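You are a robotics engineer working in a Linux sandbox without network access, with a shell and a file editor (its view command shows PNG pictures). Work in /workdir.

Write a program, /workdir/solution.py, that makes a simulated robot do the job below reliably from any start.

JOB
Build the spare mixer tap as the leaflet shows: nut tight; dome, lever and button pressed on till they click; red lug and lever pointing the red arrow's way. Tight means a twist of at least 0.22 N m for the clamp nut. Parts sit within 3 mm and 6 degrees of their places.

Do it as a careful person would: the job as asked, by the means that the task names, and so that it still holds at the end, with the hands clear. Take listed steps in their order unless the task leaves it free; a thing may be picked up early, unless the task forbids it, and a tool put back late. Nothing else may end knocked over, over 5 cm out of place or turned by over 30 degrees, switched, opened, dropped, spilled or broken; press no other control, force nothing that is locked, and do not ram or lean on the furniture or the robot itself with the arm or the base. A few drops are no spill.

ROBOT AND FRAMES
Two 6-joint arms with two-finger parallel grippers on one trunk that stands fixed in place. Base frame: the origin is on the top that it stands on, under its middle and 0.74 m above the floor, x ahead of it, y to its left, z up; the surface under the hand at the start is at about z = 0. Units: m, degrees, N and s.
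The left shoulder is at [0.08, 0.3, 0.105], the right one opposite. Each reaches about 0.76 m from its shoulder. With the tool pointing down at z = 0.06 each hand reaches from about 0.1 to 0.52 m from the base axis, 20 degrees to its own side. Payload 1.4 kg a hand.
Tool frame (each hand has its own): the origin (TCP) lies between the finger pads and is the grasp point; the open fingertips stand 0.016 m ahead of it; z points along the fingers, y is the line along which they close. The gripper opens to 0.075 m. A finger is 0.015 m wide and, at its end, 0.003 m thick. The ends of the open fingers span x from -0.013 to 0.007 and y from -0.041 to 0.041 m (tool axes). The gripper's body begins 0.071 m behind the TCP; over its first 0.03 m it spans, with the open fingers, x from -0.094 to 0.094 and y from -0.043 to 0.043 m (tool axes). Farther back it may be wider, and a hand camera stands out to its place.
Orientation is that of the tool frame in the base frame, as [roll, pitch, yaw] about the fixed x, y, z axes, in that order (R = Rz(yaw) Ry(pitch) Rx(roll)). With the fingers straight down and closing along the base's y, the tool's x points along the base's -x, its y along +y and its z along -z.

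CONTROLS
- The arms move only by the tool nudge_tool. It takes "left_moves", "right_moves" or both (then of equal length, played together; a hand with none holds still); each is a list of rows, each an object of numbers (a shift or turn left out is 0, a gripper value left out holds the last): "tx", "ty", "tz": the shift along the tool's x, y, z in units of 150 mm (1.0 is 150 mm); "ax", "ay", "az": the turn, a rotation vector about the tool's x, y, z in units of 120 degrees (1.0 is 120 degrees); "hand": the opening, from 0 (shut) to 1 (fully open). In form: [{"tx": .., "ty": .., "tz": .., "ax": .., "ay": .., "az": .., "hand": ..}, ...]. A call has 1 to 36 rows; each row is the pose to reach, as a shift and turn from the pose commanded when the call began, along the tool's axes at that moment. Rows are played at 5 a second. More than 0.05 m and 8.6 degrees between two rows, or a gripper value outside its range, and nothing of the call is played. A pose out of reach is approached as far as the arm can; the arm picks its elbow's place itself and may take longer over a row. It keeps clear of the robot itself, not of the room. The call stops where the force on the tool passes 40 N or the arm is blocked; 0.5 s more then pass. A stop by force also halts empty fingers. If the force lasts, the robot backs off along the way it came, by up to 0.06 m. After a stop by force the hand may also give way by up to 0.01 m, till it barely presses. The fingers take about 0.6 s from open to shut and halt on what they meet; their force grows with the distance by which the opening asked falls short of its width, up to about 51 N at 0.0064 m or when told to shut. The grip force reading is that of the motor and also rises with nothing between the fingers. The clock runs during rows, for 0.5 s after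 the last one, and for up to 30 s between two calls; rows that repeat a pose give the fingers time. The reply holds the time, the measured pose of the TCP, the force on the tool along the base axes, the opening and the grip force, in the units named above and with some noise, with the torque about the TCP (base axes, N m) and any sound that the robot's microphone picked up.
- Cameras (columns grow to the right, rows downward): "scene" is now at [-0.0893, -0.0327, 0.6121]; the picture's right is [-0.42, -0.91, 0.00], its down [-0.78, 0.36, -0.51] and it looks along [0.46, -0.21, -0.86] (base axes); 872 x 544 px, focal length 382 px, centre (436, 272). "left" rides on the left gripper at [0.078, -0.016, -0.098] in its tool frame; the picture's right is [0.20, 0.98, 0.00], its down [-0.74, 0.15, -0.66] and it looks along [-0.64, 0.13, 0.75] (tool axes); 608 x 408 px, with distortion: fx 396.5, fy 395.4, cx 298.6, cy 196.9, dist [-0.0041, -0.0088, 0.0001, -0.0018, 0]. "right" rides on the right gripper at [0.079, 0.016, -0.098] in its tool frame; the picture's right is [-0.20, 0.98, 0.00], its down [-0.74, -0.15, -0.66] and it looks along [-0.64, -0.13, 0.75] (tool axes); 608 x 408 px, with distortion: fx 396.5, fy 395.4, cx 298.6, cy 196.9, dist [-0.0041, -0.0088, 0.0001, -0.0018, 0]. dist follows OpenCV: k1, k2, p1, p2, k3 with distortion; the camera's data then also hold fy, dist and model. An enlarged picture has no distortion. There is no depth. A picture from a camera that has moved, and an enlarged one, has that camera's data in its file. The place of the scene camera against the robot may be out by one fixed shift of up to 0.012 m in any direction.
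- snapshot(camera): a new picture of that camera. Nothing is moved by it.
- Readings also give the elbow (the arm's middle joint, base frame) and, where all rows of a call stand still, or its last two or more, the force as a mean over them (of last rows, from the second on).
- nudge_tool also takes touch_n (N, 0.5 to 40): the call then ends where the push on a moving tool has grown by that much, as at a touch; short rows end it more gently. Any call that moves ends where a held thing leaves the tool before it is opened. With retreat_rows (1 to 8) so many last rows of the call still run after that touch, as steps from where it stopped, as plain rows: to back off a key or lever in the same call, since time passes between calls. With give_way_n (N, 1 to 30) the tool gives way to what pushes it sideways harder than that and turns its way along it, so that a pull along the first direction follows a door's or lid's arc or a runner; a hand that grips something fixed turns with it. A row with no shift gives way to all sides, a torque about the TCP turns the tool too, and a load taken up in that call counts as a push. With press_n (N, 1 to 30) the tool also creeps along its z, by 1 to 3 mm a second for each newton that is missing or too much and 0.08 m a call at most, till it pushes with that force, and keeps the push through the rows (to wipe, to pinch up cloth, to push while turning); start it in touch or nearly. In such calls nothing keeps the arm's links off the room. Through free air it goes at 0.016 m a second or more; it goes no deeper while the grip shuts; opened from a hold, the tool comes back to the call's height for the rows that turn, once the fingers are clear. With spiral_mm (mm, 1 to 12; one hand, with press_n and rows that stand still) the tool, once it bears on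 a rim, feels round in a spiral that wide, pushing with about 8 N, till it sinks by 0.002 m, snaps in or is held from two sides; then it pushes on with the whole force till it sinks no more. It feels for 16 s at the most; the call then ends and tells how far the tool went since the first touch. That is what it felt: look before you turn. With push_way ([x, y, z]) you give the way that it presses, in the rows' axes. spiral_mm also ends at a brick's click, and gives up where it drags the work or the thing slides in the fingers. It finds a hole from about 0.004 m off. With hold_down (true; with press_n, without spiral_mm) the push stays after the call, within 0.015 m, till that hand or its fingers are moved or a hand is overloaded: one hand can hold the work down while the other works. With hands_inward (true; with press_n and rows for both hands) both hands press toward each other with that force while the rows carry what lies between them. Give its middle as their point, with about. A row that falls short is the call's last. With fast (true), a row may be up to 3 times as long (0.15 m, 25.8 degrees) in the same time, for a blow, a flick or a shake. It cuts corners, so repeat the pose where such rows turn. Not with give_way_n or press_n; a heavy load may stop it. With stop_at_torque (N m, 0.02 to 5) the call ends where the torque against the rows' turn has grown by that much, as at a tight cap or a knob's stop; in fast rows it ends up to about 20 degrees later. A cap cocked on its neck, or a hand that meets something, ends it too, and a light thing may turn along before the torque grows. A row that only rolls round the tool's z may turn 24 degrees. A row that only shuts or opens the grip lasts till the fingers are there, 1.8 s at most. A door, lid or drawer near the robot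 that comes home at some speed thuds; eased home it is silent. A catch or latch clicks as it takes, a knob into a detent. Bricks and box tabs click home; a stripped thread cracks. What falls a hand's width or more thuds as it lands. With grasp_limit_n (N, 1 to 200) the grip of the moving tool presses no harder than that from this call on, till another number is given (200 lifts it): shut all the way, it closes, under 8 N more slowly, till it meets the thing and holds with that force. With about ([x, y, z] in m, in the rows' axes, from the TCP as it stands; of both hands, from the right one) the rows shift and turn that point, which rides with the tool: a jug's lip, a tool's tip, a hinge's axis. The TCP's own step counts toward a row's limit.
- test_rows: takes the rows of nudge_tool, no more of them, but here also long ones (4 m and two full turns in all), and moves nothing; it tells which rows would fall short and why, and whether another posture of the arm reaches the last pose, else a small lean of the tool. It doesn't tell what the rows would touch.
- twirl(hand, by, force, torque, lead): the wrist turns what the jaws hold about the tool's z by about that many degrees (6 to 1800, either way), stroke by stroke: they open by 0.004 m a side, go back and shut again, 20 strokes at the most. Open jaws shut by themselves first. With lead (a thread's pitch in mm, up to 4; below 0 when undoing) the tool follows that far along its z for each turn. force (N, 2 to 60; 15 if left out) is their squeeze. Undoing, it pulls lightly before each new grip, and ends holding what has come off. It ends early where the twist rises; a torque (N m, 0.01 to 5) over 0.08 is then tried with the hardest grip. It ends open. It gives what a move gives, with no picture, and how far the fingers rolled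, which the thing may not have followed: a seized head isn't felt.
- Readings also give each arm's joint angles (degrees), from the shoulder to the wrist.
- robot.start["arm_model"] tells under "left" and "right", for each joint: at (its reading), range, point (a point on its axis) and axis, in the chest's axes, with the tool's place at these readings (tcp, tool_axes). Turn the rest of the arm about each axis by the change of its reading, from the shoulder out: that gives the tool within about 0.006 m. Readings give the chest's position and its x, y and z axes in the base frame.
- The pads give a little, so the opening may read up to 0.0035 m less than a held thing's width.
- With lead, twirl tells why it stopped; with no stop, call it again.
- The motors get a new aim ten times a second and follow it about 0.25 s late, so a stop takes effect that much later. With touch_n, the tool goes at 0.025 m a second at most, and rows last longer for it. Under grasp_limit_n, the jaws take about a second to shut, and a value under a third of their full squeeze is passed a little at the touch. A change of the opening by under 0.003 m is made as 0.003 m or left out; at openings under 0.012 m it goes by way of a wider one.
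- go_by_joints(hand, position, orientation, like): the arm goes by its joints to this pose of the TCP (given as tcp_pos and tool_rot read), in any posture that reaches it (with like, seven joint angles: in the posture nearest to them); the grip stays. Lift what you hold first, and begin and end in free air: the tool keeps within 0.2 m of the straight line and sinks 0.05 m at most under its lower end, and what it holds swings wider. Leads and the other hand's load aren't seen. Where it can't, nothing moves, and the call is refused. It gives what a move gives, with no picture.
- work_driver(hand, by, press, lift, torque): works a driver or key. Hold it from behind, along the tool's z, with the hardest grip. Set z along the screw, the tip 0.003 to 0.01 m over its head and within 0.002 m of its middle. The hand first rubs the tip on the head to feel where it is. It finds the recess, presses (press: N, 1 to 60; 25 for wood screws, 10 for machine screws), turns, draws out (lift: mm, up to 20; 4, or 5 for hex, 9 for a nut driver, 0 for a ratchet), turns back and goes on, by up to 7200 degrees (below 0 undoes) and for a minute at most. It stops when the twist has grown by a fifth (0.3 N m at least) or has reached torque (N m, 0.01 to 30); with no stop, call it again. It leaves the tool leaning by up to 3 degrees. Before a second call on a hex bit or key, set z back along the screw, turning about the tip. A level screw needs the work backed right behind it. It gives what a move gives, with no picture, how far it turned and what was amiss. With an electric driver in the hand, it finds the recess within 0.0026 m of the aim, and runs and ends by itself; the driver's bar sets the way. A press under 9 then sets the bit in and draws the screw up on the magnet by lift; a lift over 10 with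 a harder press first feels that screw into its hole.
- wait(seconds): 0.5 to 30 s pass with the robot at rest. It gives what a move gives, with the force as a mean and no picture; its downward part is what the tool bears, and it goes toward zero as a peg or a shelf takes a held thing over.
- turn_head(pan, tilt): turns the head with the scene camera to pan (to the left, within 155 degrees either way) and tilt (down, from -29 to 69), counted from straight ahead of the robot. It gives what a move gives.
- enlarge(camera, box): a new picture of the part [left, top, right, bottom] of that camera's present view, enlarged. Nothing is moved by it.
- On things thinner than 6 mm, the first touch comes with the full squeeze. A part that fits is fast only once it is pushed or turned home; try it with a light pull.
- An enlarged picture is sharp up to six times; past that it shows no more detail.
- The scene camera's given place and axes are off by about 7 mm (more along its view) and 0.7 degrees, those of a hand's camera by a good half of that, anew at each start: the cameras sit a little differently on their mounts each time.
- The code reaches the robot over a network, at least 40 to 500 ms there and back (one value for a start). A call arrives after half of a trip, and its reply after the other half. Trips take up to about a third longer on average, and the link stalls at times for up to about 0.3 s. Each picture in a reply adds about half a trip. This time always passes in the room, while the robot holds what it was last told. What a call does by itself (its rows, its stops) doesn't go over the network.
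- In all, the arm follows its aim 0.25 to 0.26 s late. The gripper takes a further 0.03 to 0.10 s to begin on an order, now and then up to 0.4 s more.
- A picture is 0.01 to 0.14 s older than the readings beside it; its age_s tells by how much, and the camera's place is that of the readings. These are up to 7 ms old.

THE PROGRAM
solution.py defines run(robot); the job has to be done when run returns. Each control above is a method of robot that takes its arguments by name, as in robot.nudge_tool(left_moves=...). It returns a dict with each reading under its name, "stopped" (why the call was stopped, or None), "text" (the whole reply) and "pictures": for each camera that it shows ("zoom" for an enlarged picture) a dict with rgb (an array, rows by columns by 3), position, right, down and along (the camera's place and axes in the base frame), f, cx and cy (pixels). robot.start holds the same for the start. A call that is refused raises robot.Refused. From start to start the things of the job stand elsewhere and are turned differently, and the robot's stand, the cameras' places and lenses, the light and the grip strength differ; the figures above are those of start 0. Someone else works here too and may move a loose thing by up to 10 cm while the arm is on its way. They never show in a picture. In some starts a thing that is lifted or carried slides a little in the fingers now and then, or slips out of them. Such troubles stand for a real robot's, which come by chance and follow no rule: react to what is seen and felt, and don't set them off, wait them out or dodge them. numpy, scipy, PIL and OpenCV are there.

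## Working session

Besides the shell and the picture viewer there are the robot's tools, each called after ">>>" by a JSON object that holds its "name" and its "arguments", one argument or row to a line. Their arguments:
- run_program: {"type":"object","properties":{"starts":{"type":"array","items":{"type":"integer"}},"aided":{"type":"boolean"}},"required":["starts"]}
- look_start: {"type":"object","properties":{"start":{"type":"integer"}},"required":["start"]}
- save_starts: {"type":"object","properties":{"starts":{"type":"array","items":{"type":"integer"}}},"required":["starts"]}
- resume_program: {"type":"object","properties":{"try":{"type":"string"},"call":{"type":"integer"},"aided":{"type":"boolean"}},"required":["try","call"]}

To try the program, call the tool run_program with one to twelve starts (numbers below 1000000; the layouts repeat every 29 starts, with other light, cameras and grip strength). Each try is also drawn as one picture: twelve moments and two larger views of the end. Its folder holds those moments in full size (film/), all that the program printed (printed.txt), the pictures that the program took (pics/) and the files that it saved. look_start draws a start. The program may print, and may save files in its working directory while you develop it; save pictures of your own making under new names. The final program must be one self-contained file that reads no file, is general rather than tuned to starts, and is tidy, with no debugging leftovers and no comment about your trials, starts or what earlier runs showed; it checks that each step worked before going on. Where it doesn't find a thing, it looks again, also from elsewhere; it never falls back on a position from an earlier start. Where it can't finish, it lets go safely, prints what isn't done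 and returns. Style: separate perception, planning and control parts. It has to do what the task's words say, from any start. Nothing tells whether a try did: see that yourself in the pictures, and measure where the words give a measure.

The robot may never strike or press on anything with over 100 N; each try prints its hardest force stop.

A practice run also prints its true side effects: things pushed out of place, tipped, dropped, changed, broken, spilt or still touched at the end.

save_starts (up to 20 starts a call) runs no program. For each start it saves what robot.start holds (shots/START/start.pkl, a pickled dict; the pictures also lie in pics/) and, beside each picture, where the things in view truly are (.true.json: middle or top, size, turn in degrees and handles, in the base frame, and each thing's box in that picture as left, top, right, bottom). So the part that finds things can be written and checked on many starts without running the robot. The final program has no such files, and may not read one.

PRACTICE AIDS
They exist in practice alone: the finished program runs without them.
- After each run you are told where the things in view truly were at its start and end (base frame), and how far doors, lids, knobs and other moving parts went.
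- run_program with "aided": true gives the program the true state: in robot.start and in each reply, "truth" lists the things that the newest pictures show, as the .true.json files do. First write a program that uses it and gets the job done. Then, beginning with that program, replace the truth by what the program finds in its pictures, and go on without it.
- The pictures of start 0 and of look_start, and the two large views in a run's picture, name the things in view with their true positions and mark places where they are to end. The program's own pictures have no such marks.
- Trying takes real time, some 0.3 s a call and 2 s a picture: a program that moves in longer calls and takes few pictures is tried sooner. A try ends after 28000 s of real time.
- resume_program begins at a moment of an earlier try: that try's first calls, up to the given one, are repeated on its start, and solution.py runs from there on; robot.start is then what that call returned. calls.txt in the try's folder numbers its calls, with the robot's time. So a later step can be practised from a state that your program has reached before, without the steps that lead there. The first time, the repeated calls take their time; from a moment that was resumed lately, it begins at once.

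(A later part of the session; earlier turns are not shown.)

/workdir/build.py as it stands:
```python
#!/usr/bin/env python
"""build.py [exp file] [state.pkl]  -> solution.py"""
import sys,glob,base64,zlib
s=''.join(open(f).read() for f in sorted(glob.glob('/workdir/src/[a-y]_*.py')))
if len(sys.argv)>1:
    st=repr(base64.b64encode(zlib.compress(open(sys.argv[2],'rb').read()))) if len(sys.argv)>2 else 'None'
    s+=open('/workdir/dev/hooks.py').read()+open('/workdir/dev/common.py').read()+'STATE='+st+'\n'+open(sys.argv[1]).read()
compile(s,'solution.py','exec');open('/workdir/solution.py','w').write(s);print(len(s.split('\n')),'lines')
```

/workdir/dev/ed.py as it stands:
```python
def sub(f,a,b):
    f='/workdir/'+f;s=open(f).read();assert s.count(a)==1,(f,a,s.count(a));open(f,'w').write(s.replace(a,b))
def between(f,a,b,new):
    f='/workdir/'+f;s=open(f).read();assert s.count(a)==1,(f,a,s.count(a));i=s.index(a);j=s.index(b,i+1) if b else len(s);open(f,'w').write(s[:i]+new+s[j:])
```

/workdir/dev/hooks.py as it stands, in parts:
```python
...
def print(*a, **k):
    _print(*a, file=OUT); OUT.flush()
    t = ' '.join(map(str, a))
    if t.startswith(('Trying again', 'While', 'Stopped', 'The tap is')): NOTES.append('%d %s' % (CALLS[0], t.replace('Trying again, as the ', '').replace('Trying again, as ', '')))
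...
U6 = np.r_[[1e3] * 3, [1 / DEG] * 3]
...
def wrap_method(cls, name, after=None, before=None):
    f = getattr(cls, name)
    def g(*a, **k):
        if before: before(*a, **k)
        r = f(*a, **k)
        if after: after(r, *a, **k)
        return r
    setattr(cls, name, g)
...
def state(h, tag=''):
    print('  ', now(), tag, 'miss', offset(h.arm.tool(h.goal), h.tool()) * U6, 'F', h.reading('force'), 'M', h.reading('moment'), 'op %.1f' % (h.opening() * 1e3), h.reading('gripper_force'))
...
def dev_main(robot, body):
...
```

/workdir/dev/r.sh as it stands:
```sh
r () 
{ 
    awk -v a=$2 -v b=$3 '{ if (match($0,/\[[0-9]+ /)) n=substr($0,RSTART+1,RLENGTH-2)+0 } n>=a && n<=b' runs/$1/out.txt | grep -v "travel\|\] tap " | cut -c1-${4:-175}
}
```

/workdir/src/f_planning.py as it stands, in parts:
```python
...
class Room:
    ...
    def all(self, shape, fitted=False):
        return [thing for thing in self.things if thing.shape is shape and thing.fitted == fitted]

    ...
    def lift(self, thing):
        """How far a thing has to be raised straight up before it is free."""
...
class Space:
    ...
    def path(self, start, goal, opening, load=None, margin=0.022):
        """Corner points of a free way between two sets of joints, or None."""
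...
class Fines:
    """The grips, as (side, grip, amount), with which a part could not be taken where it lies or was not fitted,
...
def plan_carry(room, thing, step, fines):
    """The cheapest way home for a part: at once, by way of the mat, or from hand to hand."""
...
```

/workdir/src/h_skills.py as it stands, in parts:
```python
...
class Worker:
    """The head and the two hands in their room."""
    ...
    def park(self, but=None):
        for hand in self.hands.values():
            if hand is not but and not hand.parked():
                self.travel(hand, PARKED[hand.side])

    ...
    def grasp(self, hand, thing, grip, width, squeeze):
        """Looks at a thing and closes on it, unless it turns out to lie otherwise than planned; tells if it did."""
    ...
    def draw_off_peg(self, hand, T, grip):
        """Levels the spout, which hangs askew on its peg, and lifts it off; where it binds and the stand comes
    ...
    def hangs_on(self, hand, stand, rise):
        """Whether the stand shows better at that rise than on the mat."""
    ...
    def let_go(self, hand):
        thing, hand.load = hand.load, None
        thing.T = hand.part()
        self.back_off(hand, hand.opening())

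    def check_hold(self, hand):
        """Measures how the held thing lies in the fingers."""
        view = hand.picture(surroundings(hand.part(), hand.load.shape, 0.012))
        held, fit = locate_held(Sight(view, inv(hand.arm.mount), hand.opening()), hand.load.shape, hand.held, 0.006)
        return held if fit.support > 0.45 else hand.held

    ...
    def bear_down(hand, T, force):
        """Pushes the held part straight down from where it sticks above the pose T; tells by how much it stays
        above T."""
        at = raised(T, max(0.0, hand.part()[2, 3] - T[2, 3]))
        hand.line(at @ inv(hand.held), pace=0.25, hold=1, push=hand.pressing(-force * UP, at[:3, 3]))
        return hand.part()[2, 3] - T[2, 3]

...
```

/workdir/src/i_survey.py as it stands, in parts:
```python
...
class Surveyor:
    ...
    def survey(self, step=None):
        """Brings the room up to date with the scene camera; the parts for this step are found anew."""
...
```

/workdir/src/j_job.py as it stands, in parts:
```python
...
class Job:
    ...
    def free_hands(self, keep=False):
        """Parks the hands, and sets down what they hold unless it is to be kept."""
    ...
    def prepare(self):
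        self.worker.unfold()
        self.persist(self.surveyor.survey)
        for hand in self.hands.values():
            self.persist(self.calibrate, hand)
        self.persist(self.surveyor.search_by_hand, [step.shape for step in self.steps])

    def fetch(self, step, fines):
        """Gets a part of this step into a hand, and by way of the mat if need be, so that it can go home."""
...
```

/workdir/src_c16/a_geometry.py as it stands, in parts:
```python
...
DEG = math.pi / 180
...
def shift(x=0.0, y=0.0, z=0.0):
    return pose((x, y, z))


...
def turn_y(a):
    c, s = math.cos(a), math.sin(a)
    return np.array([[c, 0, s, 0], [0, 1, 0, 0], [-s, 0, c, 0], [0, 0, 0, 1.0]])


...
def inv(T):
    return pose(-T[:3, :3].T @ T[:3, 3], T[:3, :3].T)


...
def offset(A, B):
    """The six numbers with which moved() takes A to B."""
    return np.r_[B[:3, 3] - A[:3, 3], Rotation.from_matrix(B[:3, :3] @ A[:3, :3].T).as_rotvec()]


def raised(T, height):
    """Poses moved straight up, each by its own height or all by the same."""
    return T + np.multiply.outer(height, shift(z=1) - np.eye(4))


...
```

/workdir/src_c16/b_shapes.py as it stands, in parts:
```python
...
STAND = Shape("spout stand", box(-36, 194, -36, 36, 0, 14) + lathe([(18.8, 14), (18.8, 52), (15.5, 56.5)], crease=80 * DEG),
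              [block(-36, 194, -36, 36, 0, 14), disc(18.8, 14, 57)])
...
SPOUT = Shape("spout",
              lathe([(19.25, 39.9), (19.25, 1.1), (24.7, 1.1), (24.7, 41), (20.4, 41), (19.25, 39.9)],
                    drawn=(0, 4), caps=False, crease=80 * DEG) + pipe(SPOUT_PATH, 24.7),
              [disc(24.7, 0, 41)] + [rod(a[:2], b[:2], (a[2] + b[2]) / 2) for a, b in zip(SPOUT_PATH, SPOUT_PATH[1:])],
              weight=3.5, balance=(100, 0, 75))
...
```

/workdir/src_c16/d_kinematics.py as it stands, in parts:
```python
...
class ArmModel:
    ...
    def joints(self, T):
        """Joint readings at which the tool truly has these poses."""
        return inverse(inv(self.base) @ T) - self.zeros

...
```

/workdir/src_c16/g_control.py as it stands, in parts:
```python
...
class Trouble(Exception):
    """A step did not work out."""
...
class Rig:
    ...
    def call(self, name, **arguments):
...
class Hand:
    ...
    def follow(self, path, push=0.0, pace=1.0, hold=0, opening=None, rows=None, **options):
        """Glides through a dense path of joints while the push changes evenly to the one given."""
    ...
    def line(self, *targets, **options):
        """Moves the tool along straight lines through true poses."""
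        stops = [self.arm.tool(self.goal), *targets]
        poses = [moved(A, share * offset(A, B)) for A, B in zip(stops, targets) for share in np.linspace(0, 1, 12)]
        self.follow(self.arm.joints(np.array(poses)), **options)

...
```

View /tmp/a.png

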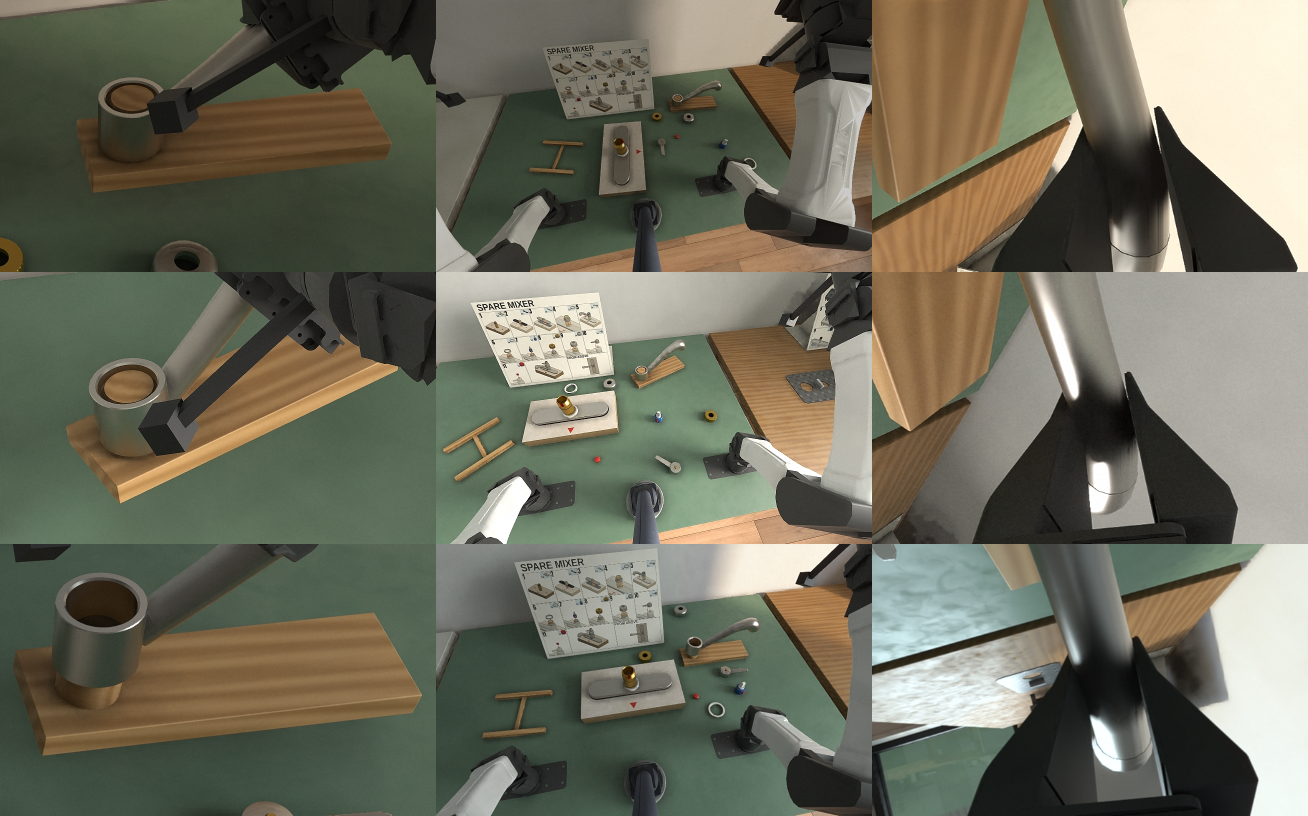

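```bash
cd /workdir; sed -n 1,60p dev/hooks.py | cut -c1-190; sed -n 96,182p dev/hooks.py | cut -c1-170 | grep -n "def \|^[A-Za-z_]" 
```

```text
# ---------------- development hooks ----------------
import pickle, base64, zlib, traceback, time
np.set_printoptions(precision=2, suppress=True, linewidth=200)
LOG = []; CALLS = [0]; NOTES = []
OUT = open('out.txt', 'w'); _print = print
def print(*a, **k):
    _print(*a, file=OUT); OUT.flush()
    t = ' '.join(map(str, a))
    if t.startswith(('Trying again', 'While', 'Stopped', 'The tap is')): NOTES.append('%d %s' % (CALLS[0], t.replace('Trying again, as the ', '').replace('Trying again, as ', '')))
SHAPES = {s.name: s for s in (BOARD, GASKET, PLATE, SPOUT, RING, CARTRIDGE, NUT, DOME, LEVER, BUTTON, STAND, LEAFLET, REST)}
U6 = np.r_[[1e3] * 3, [1 / DEG] * 3]
_call = Rig.call
def _logged(self, name, **a):
    r = _call(self, name, **a); CALLS[0] += 1
    e = {k: v for k, v in r.items() if k != 'pictures'}
    LOG.append(dict(n=CALLS[0], name=name, args=a, r=e))
    for c, p in r.get('pictures', {}).items():
        q = dict(p); q['rgb'] = cv2.imencode('.png', p['rgb'])[1]; LOG[-1]['pic'] = q
    x = [l for l in r['text'].split('\n') if l and not l.startswith(('left_', 'right_', 'chest', 'head', 'time', 'right joints', 'left joints', 'truth'))]
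    if r['stopped'] or (x and name not in ('snapshot', 'enlarge')): print('  [%d %.1f] %s %s' % (CALLS[0], r['time_s'], r['stopped'], ' | '.join(x)[:300]))
    if self.readings['time_s'] > LIMIT: raise RuntimeError('dev time limit')
    return r
LIMIT = 1400
Rig.call = _logged
_pic = Hand.picture
def _picture(self, around=None):
    v = _pic(self, around); v.n = CALLS[0]
    LOG[-1].update(C=v.T, side=self.side, mount=self.arm.mount, q=self.q(), opening=self.opening(), world=world_of(WORKER[0]))
    return v
Hand.picture = _picture
WORKER = [None]
def world_of(w):
    return dict(things=[(t.shape.name, t.T, t.fitted) for t in w.room.things],
                loads={s: (w.room.things.index(h.load), h.held) for s, h in w.hands.items() if h.load in w.room.things})
def draw_fit(tag, *fits):
    view = fits[0].scene(fits[0].x)[0][0]; im = view.rgb.copy()
    for f in fits:
        for t, hits in zip(getattr(f, 'traces', []), getattr(f, 'hits', [])):
            for p, h in zip(t.uv, hits):
                cv2.circle(im, (int(p[0] * 8), int(p[1] * 8)), 9, (0, 255, 255) if h else (255, 0, 255), -1, cv2.LINE_AA, 3)
    cv2.putText(im, '%d %s %s' % (CALLS[0], tag, ' '.join('%.2f' % f.support for f in fits)), (4, 18), 0, .6, (255, 255, 0), 2)
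    cv2.imwrite('fit_%03d_%s.jpg' % (CALLS[0], tag), im[:, :, ::-1])
def wrap_fn(name, after):
    f = globals()[name]
    def g(*a, **k):
        r = f(*a, **k); after(r, *a, **k); return r
    globals()[name] = g
def wrap_method(cls, name, after=None, before=None):
    f = getattr(cls, name)
    def g(*a, **k):
        if before: before(*a, **k)
        r = f(*a, **k)
        if after: after(r, *a, **k)
        return r
    setattr(cls, name, g)
def now(): return '[%d %.0fs]' % (CALLS[0], WORKER[0].rig.readings['time_s'])
wrap_fn('sight_board', lambda r, *a: (print(now(), 'board', '%.2f' % r[1].support, r[1].count, r[1].x * U6), draw_fit('board', r[1])))
wrap_fn('best_front', lambda r, v, p, *a: (print(now(), 'front', p.shape.name, '%.2f' % r[1].support, r[1].count, r[0][:3, 3] * 1e3, '%.0f %.0f' % (yaw_of(r[0]) / DEG, tilt_of(r[0]) / DEG), 
4:def state(h, tag=''):
6:JOB=[None]
7:def dev_main(robot, body):
20:_watch = Head.picture
21:def _watched(self, around=None):
25:Head.picture = _watched
26:wrap_fn('locate_held',lambda r,*a:(print(now(),'held %.2f'%r[1].support,r[1].count,r[1].x*U6),draw_fit('held',r[1])))
27:wrap_fn('locate_fit',lambda r,v,b,*a:print(now(),'tap',len(v),offset(b@shift(z=.13),r[0]@shift(z=.13))*U6,r[1] is not None))
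28:wrap_fn('locate_tap',lambda r,v,*a:print(now(),'  tapfit %.2f'%r[1].support,r[1].count,r[1].x*U6))
29:def _tri(r,a,b,shape,held):
39:wrap_fn('triangulate',_tri)
40:wrap_fn('witness_view',lambda r,*a:print(now(),'witness',None if r is None else r/DEG))
41:def _surveyed(r,s,*a):
43:wrap_method(Surveyor,'survey',_surveyed)
44:wrap_method(Surveyor,'search_by_hand',_surveyed)
45:wrap_method(Surveyor,'forget',lambda r,s,t:print('   forget',t.shape.name,t.T[:3,3]*1e3))
46:wrap_method(Hand,'settle',lambda r,h,*a,**k:state(h,'settled'))
47:wrap_method(Hand,'fingers',lambda r,h,*a,**k:state(h,'fingers'))
48:def wrap_static(name,after):
50:    def g(*a,**k):
53:wrap_static('lower',lambda r,h,T,*a,**k:state(h,'lower to %.1f lag %.1f'%(T[2,3]*1e3,r*1e3)))
54:wrap_static('bear_down',lambda r,h,T,*a,**k:state(h,'bear %s at %.1f lag %.1f'%(np.array(a),T[2,3]*1e3,r*1e3)))
55:wrap_static('feel_round',lambda r,h,T,*a,**k:(state(h,'feel %s off %s'%(r,offset(T,h.part())*U6)),NOTES.append('%d feel %s %s'%(CALLS[0],h.load.shape.name[:4],r))))
56:wrap_method(Hand,'through',lambda r,h,*a,**k:state(h,'travel'))
57:wrap_static('draw_tight',lambda r,h,*a,**k:state(h,'draw_tight %s'%r))
58:_follow=Hand.follow
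59:def _followed(self,path,push=0.0,*a,**k):
62:Hand.follow=_followed
64:wrap_fn('locate_on_tap',lambda r,v,b,tap,sh,*a:(print(now(),'ontap',sh.name,'%.2f'%r[1].support,r[1].count,untwist(r[0])*U6),draw_fit('ontap',r[1])))
65:wrap_fn('plan_carry',lambda r,room,th,*a:print('==',now(),th.shape.name,th.T[:3,3]*1e3,r.side,'%.1f'%r.cost,'HANDED'*r.handed,None if r.spot is None else r.spot[:3,3]*1e3
66:wrap_fn('best_spout_yaw',lambda r,*a,**k:print('== spout yaw',r/DEG))
67:def _tr(w,name):
71:wrap_method(Surveyor,'inspect',lambda r,s,th,step,*a:_tr(s.worker,th.shape.name))
72:wrap_method(Job,'mount',before=lambda j,step:save_state(j.worker,step.shape.name))
73:wrap_method(Worker,'tighten',before=lambda w,*a:save_state(w,'tighten'))
74:wrap_method(Worker,'swivel',before=lambda w,sp,st,yaw:print('== swivel',now(),yaw_of(inv(w.room.board.T)@sp.T)/DEG,'to',yaw/DEG))
75:wrap_method(Worker,'press_on_top',before=lambda w,*a:print('== press on top',now()))
76:def whole(job):
82:def _seated(home,w,h,step,home0):
84:wrap_method(Worker,'slide_on',_seated)
85:wrap_method(Worker,'hangs_on',lambda r,w,h,*a:(state(h,'hangs %s'%r),print('   MERITS',np.array(MERITS[-4:]))))
86:MERITS=[]
87:wrap_fn('locate',lambda r,v,m,*a:MERITS.append(r[1].merit()) if m is STAND.mesh else None)
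```

```bash
cd /workdir; cat > dev/exp15.py <<'EOF'
LIMIT=5000
def tstand(w):
    r=w.rig.call('snapshot',camera='scene');t=r['truth'];t=t['things'] if isinstance(t,dict) else t
    s=[x for x in t if x['name']=='spout stand'];p=[x for x in t if x['name']=='swivel spout']
    return (s[0] if s else None),(p[0] if p else None)
def body(job):
    w=job.worker;job.prepare();step=job.spout_step;room=w.room
    rng=np.random.default_rng(1);res={}
    ways={'A':lambda s:0,'B':lambda s:-2,'C':lambda s:1.5,'D':lambda s:3*s,'E':lambda s:.7+2.2*math.sin(s*6*math.pi)}
    for trial in range(15):
        key='ABCDE'[trial%5]
        if trial%5==0: fines=Fines(); fines.taking=[] if trial==0 else prev+[(carry.side,carry.grip,1.5)]; prev=fines.taking
        thing=room.all(SPOUT)[0];carry=plan_carry(room,thing,step,fines);hand=w.hands[carry.side];w.park(but=hand)
        try:
            if not w.grasp(hand,thing,carry.grip,carry.width,step.squeeze): continue
            T=thing.T
            poses=[raised(T,.030*s)@shift(z=.02)@turn_y(ways[key](s)*DEG*min(1,s*12))@shift(z=-.02)@carry.grip for s in np.linspace(0,1,37)[1:]]
            hand.follow(hand.arm.joints(np.array(poses)),pace=.3,hold=1,rows=16 if key=='E' else 5)
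            s,p=tstand(w);state(hand,'lifted')
            print('TRIAL',key,'cost %.1f'%carry.cost,s and (s['centre'],s['tilt']),p and (p['centre'],p['tilt']))
            res.setdefault(key,[]).append('%.0f'%((s['centre'][2]-.029)*1e3) if s else '?')
            hand.line(raised(T,.0)@carry.grip,pace=.25,hold=1)
            w.bear_down(hand,T,2.5)
            w.let_go(hand);w.park();job.surveyor.survey(step)
        except Trouble as e:
            print('Trying again, as',e);job.free_hands();break
    NOTES.append(str(res))
def run(robot): dev_main(robot,body)
EOF
python build.py dev/exp15.py
```

```text
3420 lines
```

>>> {"name": "run_program", "arguments": {
  "starts": [5,8,20,9],
  "aided": true
}}

```text
start 5: the program ran to its end; ended at 455 s after 318 calls; force stops 0; side effects: none; picture: runs/046_start5/film.png
truly, at the start (base frame, m): mixer tap body middle [0.31, 0.21, 0.064], turned -90.0 degrees; deck gasket middle [0.249, 0.478, 0.016], turned 14.0 degrees; deck plate middle [0.227, 0.568, 0.02], turned 14.0 degrees; bearing ring middle [0.449, 0.236, 0.004], turned 157.0 degrees; swivel spout middle [0.493, -0.134, 0.077], turned 21.0 degrees; bearing ring middle [0.309, -0.166, 0.004], turned 127.0 degrees; tap cartridge middle [0.258, -0.086, 0.026], turned -118.0 degrees; clamp nut middle [0.236, -0.276, 0.009], turned 175.0 degrees; dome cover middle [0.447, 0.078, 0.013], turned 142.0 degrees; steel lever middle [0.09, -0.085, 0.017], turned 143.0 degrees; lever button middle [0.146, 0.134, 0.005], turned 100.0 degrees; leaflet middle [0.604, 0.27, 0.133], turned -90.0 degrees; spout stand middle [0.491, -0.128, 0.029], turned -69.0 degrees; plate rest middle [0.238, 0.523, 0.007], turned -76.0 degrees
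truly, at the end (base frame, m): mixer tap body middle [0.31, 0.21, 0.064], turned -90.0 degrees; deck gasket middle [0.249, 0.478, 0.016], turned 14.0 degrees; deck plate middle [0.227, 0.568, 0.02], turned 14.0 degrees; bearing ring middle [0.449, 0.236, 0.004], turned 157.0 degrees; swivel spout middle [0.498, -0.143, 0.077], turned 33.0 degrees; bearing ring middle [0.309, -0.166, 0.004], turned 127.0 degrees; tap cartridge middle [0.258, -0.086, 0.026], turned -118.0 degrees; clamp nut middle [0.236, -0.276, 0.009], turned 175.0 degrees; dome cover middle [0.447, 0.078, 0.013], turned 142.0 degrees; steel lever middle [0.09, -0.085, 0.017], turned 143.0 degrees; lever button middle [0.146, 0.134, 0.005], turned 100.0 degrees
done 0 {'A': ['0', '0', '0'], 'B': ['0', '0', '0'], 'C': ['0', '1', '0'], 'D': ['1', '0'], 'E': ['0', '0', '0']}

start 8: the program ran to its end; ended at 129 s after 88 calls; force stops 0; side effects: none; picture: runs/046_start8/film.png
truly, at the start (base frame, m): mixer tap body middle [0.269, 0.002, 0.064], turned -90.0 degrees; deck gasket middle [0.254, 0.299, 0.016], turned -4.0 degrees; deck plate middle [0.261, 0.39, 0.02], turned -4.0 degrees; bearing ring middle [0.164, -0.242, 0.004], turned -78.0 degrees; swivel spout middle [0.378, -0.304, 0.077], turned 0.0 degrees; bearing ring middle [0.131, 0.029, 0.004], turned 117.0 degrees; tap cartridge middle [0.214, -0.335, 0.026], turned -75.0 degrees; clamp nut middle [0.4, -0.06, 0.009], turned 10.0 degrees; dome cover middle [0.605, -0.237, 0.013], turned -48.0 degrees; steel lever middle [0.282, -0.337, 0.017], turned -15.0 degrees; lever button middle [0.219, -0.194, 0.005], turned -28.0 degrees; spout stand middle [0.378, -0.298, 0.029], turned -90.0 degrees;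 plate rest middle [0.257, 0.345, 0.007], turned -94.0 degrees; leaflet middle [0.554, 0.07, 0.133], turned -90.0 degrees
truly, at the end (base frame, m): mixer tap body middle [0.269, 0.002, 0.064], turned -90.0 degrees; deck gasket middle [0.254, 0.299, 0.016], turned -4.0 degrees; deck plate middle [0.261, 0.39, 0.02], turned -4.0 degrees; bearing ring middle [0.164, -0.242, 0.004], turned -78.0 degrees; swivel spout middle [0.351, -0.318, 0.093], turned -8.0 degrees; bearing ring middle [0.131, 0.029, 0.004], turned 117.0 degrees; tap cartridge middle [0.214, -0.335, 0.026], turned -75.0 degrees; clamp nut middle [0.4, -0.06, 0.009], turned 10.0 degrees; dome cover middle [0.605, -0.237, 0.013], turned -48.0 degrees; steel lever middle [0.282, -0.337, 0.017], turned -15.0 degrees; lever button middle [0.219, -0.194, 0.005], turned -28.0 degrees
done 0 86 fingers did not close on the part | {'A': ['0']}

start 20: the program ran to its end; ended at 548 s after 321 calls; force stops 0; side effects: none; picture: runs/046_start20/film.png
truly, at the start (base frame, m): mixer tap body middle [0.233, 0.055, 0.064], turned -5.0 degrees; deck gasket middle [0.271, 0.276, 0.016], turned -14.0 degrees; deck plate middle [0.293, 0.365, 0.02], turned -14.0 degrees; bearing ring middle [0.382, -0.348, 0.004], turned -125.0 degrees; swivel spout middle [0.474, -0.312, 0.077], turned -3.0 degrees; bearing ring middle [0.113, -0.436, 0.004], turned -86.0 degrees; tap cartridge middle [0.211, -0.363, 0.026], turned 47.0 degrees; clamp nut middle [0.411, -0.116, 0.009], turned -73.0 degrees; dome cover middle [0.374, -0.26, 0.013], turned -159.0 degrees; steel lever middle [0.243, -0.106, 0.017], turned -97.0 degrees; lever button middle [0.289, -0.183, 0.005], turned 81.0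 degrees; spout stand middle [0.474, -0.305, 0.029], turned -93.0 degrees; plate rest middle [0.282, 0.321, 0.007], turned -104.0 degrees; leaflet middle [0.571, 0.093, 0.133], turned -91.0 degrees
truly, at the end (base frame, m): mixer tap body middle [0.233, 0.055, 0.064], turned -5.0 degrees; deck gasket middle [0.271, 0.276, 0.016], turned -14.0 degrees; deck plate middle [0.293, 0.365, 0.02], turned -14.0 degrees; bearing ring middle [0.34, -0.358, 0.004], turned -155.0 degrees; swivel spout middle [0.445, -0.345, 0.091], turned 27.0 degrees; bearing ring middle [0.113, -0.436, 0.004], turned -86.0 degrees; tap cartridge middle [0.211, -0.363, 0.026], turned 47.0 degrees; clamp nut middle [0.411, -0.116, 0.009], turned -73.0 degrees; dome cover middle [0.331, -0.268, 0.013], turned 176.0 degrees; steel lever middle [0.243, -0.106, 0.017], turned -97.0 degrees; lever button middle [0.289, -0.183, 0.005], turned 81.0 degrees
done 0 319 spout is not where it was | {'A': ['0', '0'], 'B': ['13', '0'], 'C': ['0', '0'], 'D': ['0', '0'], 'E': ['0', '0']}

start 9: the program ran to its end; ended at 242 s after 159 calls; force stops 1, the hardest at 40 N; side effects: none; picture: runs/046_start9/film.png
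truly, at the start (base frame, m): mixer tap body middle [0.312, -0.134, 0.064], turned 173.0 degrees; deck gasket middle [0.249, 0.061, 0.016], turned -22.0 degrees; deck plate middle [0.283, 0.147, 0.02], turned -22.0 degrees; bearing ring middle [0.489, -0.664, 0.004], turned -156.0 degrees; swivel spout middle [0.481, -0.499, 0.077], turned 4.0 degrees; bearing ring middle [0.216, -0.292, 0.004], turned -40.0 degrees; tap cartridge middle [0.287, -0.554, 0.026], turned 78.0 degrees; clamp nut middle [0.371, -0.55, 0.009], turned 35.0 degrees; dome cover middle [0.119, -0.48, 0.013], turned 4.0 degrees; steel lever middle [0.198, -0.597, 0.017], turned -113.0 degrees; lever button middle [0.367, -0.455, 0.005], turned 18.0 degrees; plate rest middle [0.266, 0.104, 0.007], turned -112.0 degrees; spout stand middle [0.481, -0.492, 0.029], turned -86.0 degrees
truly, at the end (base frame, m): mixer tap body middle [0.312, -0.134, 0.064], turned 173.0 degrees; deck gasket middle [0.249, 0.061, 0.016], turned -22.0 degrees; deck plate middle [0.283, 0.147, 0.02], turned -22.0 degrees; bearing ring middle [0.489, -0.664, 0.004], turned -156.0 degrees; swivel spout middle [0.408, -0.519, 0.025], turned -175.0 degrees; bearing ring middle [0.216, -0.292, 0.004], turned -40.0 degrees; tap cartridge middle [0.287, -0.554, 0.026], turned 78.0 degrees; clamp nut middle [0.354, -0.542, 0.009], turned 43.0 degrees; dome cover middle [0.119, -0.48, 0.013], turned 4.0 degrees; steel lever middle [0.198, -0.597, 0.017], turned -113.0 degrees; lever button middle [0.367, -0.455, 0.005], turned 18.0 degrees
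done 0 155 right arm was stopped: stopped in row 5 (right hand): the force on the tool passed its limit at 40 N (the readings are from after the stop); the commanded pose is now the measured one | {'A': ['1'], 'B': ['0'], 'C': ['0'], 'D': ['0'], 'E': ['0']}
```

```bash
cd /workdir; . dev/r.sh; r 046_start8 58 88 170 | grep -v "front .* 0.[0-3]"; grep -h -B1 TRIAL runs/046_start20/out.txt runs/046_start5/out.txt | cut -c1-140 | paste - - | awk '{$1="";$2="";$3="";print}' | sed 's/op .*TRIAL/T/' | cut -c1-220
```

```text
[59 88s] front spout 0.87 74 [ 386.97 -226.72   14.37] -90 1 [ 2.89 -0.17  0.48 -0.69 -0.9   0.79]
   [60 90s] settled miss [ 0.14 -0.35  1.33 -0.19 -0.25 -0.23] F [-0.3  0.5  0.3] M [-0.01 -0.04  0.04] op 41.6 0.0
   [61 91s] settled miss [-0.32 -0.5   0.42 -0.19 -0.18 -0.3 ] F [ 0.2  1.1 -0.5] M [-0.01 -0.03 -0.02] op 41.6 0.1
   [62 92s] fingers miss [ 0.69 -0.1   0.65 -0.2  -0.26  0.07] F [-0.4  0.1  0.5] M [ 0.   -0.11  0.09] op 24.8 55.6
   [64 94s] lifted miss [-0.98 -0.16 -3.11 -0.18  0.5  -0.09] F [ 0.6  0.3 -5.2] M [-0.07 -0.05  0.02] op 24.3 56.4
TRIAL A cost 0.9 ([0.377, -0.3, 0.029], 1) ([0.376, -0.305, 0.102], 4)
   [66 98s] bear [2.5] at 14.4 lag 13.9 miss [ 2.91 -4.9   4.6  -2.15 -1.09  0.03] F [-0.5  0.7  0.1] M [-0.15 -0.17  0.08] op 24.3 55.9
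   [68 100s] fingers miss [ 0.29 -0.1   0.3  -0.09  0.22 -0.01] F [ 0.3 -0.7  0.5] M [0.01 0.01 0.  ] op 40.3 0.2
[74 105s] front spout 0.57 195 [ 378.32 -224.83   40.8 ] -92 5 [-13.1    9.91  12.53   6.94   4.19  -1.75]
== survey [74 105s] lack [] 436 11
== [74 105s] spout [ 400.13 -239.07   16.06] right 0.8  None
   [79 116s] settled miss [11.57 -3.46  1.23  0.59 -2.63 -0.68] F [3.2 3.3 6.7] M [ 0.06  0.28 -0.2 ] op 42.9 0.2
   [82 120s] settled miss [12.13 -2.38  3.77 -0.63 -3.1  -0.07] F [3.6 0.6 5.1] M [ 0.06  0.29 -0.15] op 42.9 0.1
   [83 121s] fingers miss [-6.79 -3.75 -9.08 -0.96  2.09 -0.03] F [2.  0.3 1.7] M [ 0.    0.17 -0.1 ] op 0.0 40.5
   [85 123s] fingers miss [-1.29 -0.22 -1.74 -0.2   0.4  -0.02] F [ 1.3 -0.3  1.8] M [ 0.02  0.05 -0.05] op 42.2 0.0
Trying again, as the fingers did not close on the part
   miss [-1.87 1.53 -4.85 0.05 0.61 0.43] F [ 0.1 0. -3.9] M [ 0. -0.03 0.03] T A cost 0.6 ([0.469, -0.308, 0.029], 0) ([0.47, -0.312, 0.1], 2)
   lifted miss [ -5.44 -0.78 -13.63 0.01 2.75 -0.24] F [ 1.9 -0.4 -5.4] M [-0.05 -0.03 -0.01] op 25.3 49.8
   0.6 ([0.455, -0.312, 0.042], 5) ([0.467, -0.316, 0.095], 6) --
   miss [-1.14 1.22 -1.59 -0.03 0.04 0.43] F [-0.9 0.5 -4. ] M [-0.05 0. 0.04] T C cost 0.6 ([0.459, -0.312, 0.029], 0) ([0.471, -0.317, 0.101], 2)
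   lifted miss [-1.52 -0.24 -4.37 -0.44 0.74 0.33] F [-0.1 0.2 -5. ] M [-0.12 -0.09 0.01] op 25.3 50.3
   0.6 ([0.453, -0.316, 0.029], 1) ([0.469, -0.323, 0.096], 4) --
   miss [-3.46 -1.29 -5.94 -0.49 1.37 0.2 ] F [-0.2 0.4 -5.4] M [-0.13 -0.07 -0.03] T E cost 0.6 ([0.439, -0.324, 0.029], 1) ([0.453, -0.328, 0.098], 3)
   lifted miss [ 0.9 0.13 1.24 0.08 -0.33 -0.03] F [ 0.9 0. -3.2] M [-0.01 -0.04 0. ] op 23.8 49.6
   1.2 ([0.428, -0.328, 0.029], 0) ([0.45, -0.333, 0.107], 2) --
   miss [-0.04 0.24 -0.05 0.24 -0.06 0.32] F [-0.1 -0.2 -4.5] M [ 0. -0.01 -0.02] T B cost 1.2 ([0.424, -0.331, 0.029], 0) ([0.447, -0.334, 0.113], 1)
   lifted miss [ 0.94 -0.08 -0.5 -0.13 0.47 0.45] F [-0.2 -0.6 -3.3] M [-0.03 0. 0.03] op 24.4 49.5
   1.1 ([0.422, -0.333, 0.029], 0) ([0.447, -0.337, 0.105], 2) --
   miss [-0.72 -0.31 -2.71 -0.41 0.29 0.01] F [ 0.1 0.4 -4.2] M [-0.04 0. -0.01] T D cost 1.1 ([0.419, -0.335, 0.029], 0) ([0.445, -0.34, 0.1], 4)
   lifted miss [ 2.8 -0.06 4.12 -0.53 -1.07 0.06] F [-1.9 0.3 -3.1] M [-0.06 -0.08 0. ] op 24.5 50.0
   1.1 ([0.415, -0.346, 0.029], 0) ([0.449, -0.342, 0.123], 3) --
   miss [-0.11 -0.53 -0.03 -0.05 0.05 -0.1 ] F [-0.7 0.1 -2.8] M [-0.02 0.01 0.03] T A cost 1.3 ([0.489, -0.13, 0.029], 0) ([0.491, -0.135, 0.105], 2)
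   lifted miss [-0.03 1.73 1.48 0.33 -0.02 0.17] F [-0.4 0.3 -4.5] M [ 0.03 0. -0.03] op 24.6 52.2
   1.3 ([0.489, -0.13, 0.029], 0) ([0.49, -0.134, 0.111], 2) --
   miss [-0.86 -0.37 -5.86 -0.66 0.67 0.13] F [ 0. -0.1 -4.5] M [-0.03 0.03 0.05] T C cost 1.3 ([0.488, -0.132, 0.029], 0) ([0.489, -0.138, 0.098], 3)
   lifted miss [-2.64 -1.27 -8.25 -1.3 0.98 0.1 ] F [ 0.5 0.9 -5.9] M [-0.1 -0.16 0.01] op 24.6 52.1
   1.3 ([0.488, -0.134, 0.03], 1) ([0.488, -0.142, 0.092], 4) --
   miss [-1.96 -1.71 -7.47 -1.07 1.23 -0.06] F [-0.5 0. -4.8] M [-0.05 -0.03 0. ] T E cost 1.3 ([0.491, -0.138, 0.029], 1) ([0.489, -0.144, 0.097], 4)
   lifted miss [ 1.05 0.62 -3.98 0.15 0.39 0.1 ] F [-2.8 2. -4.3] M [-0.03 -0.01 0.02] op 24.6 52.1
   2.1 ([0.495, -0.136, 0.029], 0) ([0.494, -0.144, 0.101], 2) --
   miss [ 1.59 -0.7 -0.81 0.09 -0.31 0.17] F [-1.1 -0.2 -3.4] M [-0.02 -0.06 0. ] T B cost 2.1 ([0.495, -0.137, 0.029], 0) ([0.493, -0.144, 0.108], 1)
   lifted miss [ 0.97 1.07 -5.8 0.48 0.9 0.05] F [-0.7 2.1 -4.9] M [-0.15 -0.07 -0.01] op 24.8 52.0
   2.2 ([0.5, -0.141, 0.03], 1) ([0.498, -0.146, 0.102], 4) --
   miss [-0.6 0.24 0. -0.35 -0.12 -0.05] F [ 0.7 0.8 -4.6] M [ 0.02 -0.03 -0.02] T D cost 1.6 ([0.491, -0.136, 0.029], 0) ([0.496, -0.144, 0.115], 5)
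   lifted miss [-0.1 0.87 2.18 0.13 -0.31 0.16] F [-1. -1. -3.7] M [0.07 0.05 0.04] op 23.9 51.8
   1.9 ([0.49, -0.138, 0.029], 0) ([0.495, -0.144, 0.112], 3) --
   miss [ 0.65 -0.39 -5.48 -0.07 0.47 0.13] F [-0.4 0.6 -3.8] M [ 0.01 -0.01 -0.03] T A cost 2.1 ([0.49, -0.138, 0.029], 0) ([0.495, -0.145, 0.105], 2)
   lifted miss [ 1.7 -1.01 -0.9 -0.35 -0.29 -0.36] F [ 0.4 0.6 -4. ] M [ 0. -0.02 0.01] op 24.4 52.1
   2.2 ([0.49, -0.138, 0.029], 0) ([0.496, -0.142, 0.116], 1) --
   miss [ 2.51 -2.44 11.22 -1.25 -0.62 -0.03] F [ 1.9 -2.9 -2.1] M [-0.03 -0.03 -0.02] T C cost 2.2 ([0.494, -0.142, 0.029], 0) ([0.502, -0.145, 0.124], 3)
   lifted miss [-0.42 1.99 2.62 -0.35 -0.43 0.04] F [ 0.1 0.5 -2.6] M [-0.06 -0.06 0.02] op 26.7 52.0
   1.9 ([0.489, -0.14, 0.029], 0) ([0.499, -0.14, 0.111], 2)
```

```bash
cd /workdir; python - <<'EOF'
import sys;sys.path.insert(0,'dev')
from ed import *
between('src/h_skills.py','    def draw_off_peg(','    def hangs_on(','''    def draw_off_peg(self, hand, T, grip):
        """Lifts the spout off its peg nose down, as it locks there if its sleeve lags behind. Where the stand comes
        along all the same, that is set down again and the spout is rocked as it rises."""
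        rise, sleeve = self.room.lift(hand.load), shift(z=0.02)
        heights = np.linspace(0, rise, 81)
        for attempt in range(4):
            dips = np.interp(heights, (0, 0.002, 0.035, 0.045, rise), (0, 1 + 0.5 * attempt, 3, 3, 0)) \\
                + min(attempt, 2) * np.sin(heights / 0.002) * (heights < 0.038)
            poses = np.array([raised(T, z) @ sleeve @ turn_y(a * DEG) @ inv(sleeve) for z, a in zip(heights, dips)])
            hand.follow(hand.arm.joints(poses @ grip), hold=1, rows=23 if attempt else 11)
            if not any(self.hangs_on(hand, stand, rise) for stand in self.room.all(STAND)):
                return
            hand.line(T @ grip, pace=0.25, hold=1)
        self.let_go(hand)
        raise Trouble("the stand came up with the spout")

''')
EOF
cat > dev/exp16.py <<'EOF'
LIMIT=5000
def tstand(w):
    r=w.rig.call('snapshot',camera='scene');t=r['truth'];t=t['things'] if isinstance(t,dict) else t
    s=[x for x in t if x['name']=='spout stand'];p=[x for x in t if x['name']=='swivel spout']
    return ' '.join('%s t%d'%(x[0]['centre'],x[0]['tilt']) if x else '?' for x in (s,p))
wrap_method(Worker,'hangs_on',lambda r,w,h,*a:NOTES.append('hangs %s %s'%(r,tstand(w))))
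_dop=Worker.draw_off_peg
def _forced(w,hand,T,grip):
    level=T@shift(z=.02)@turn_y(-4*DEG)@shift(z=-.02)@grip
    hand.line(raised(level,.002),raised(level,.022),pace=.3,hold=1)
    NOTES.append('forced '+tstand(w))
    if int(tstand(w).split(',')[2].split(']')[0].strip()[2:5].ljust(3,'0'))>32:
        hand.line(raised(level,.08),pace=.3,hold=1); w.hangs_on(hand,w.room.all(STAND)[0],.08)
    hand.line(T@grip,pace=.25,hold=1)
    _dop(w,hand,T,grip)
Worker.draw_off_peg=_forced
def body(job):
    w=job.worker;job.prepare();step=job.spout_step
    try:
        hand=job.fetch(step,Fines());NOTES.append('held %s'%(offset(hand.held,w.check_hold(hand))*U6).round(1))
        job.free_hands()
    except Trouble as e: print('Trying again, as',e)
def run(robot): dev_main(robot,body)
EOF
python build.py dev/exp16.py
```

```text
3421 lines
```

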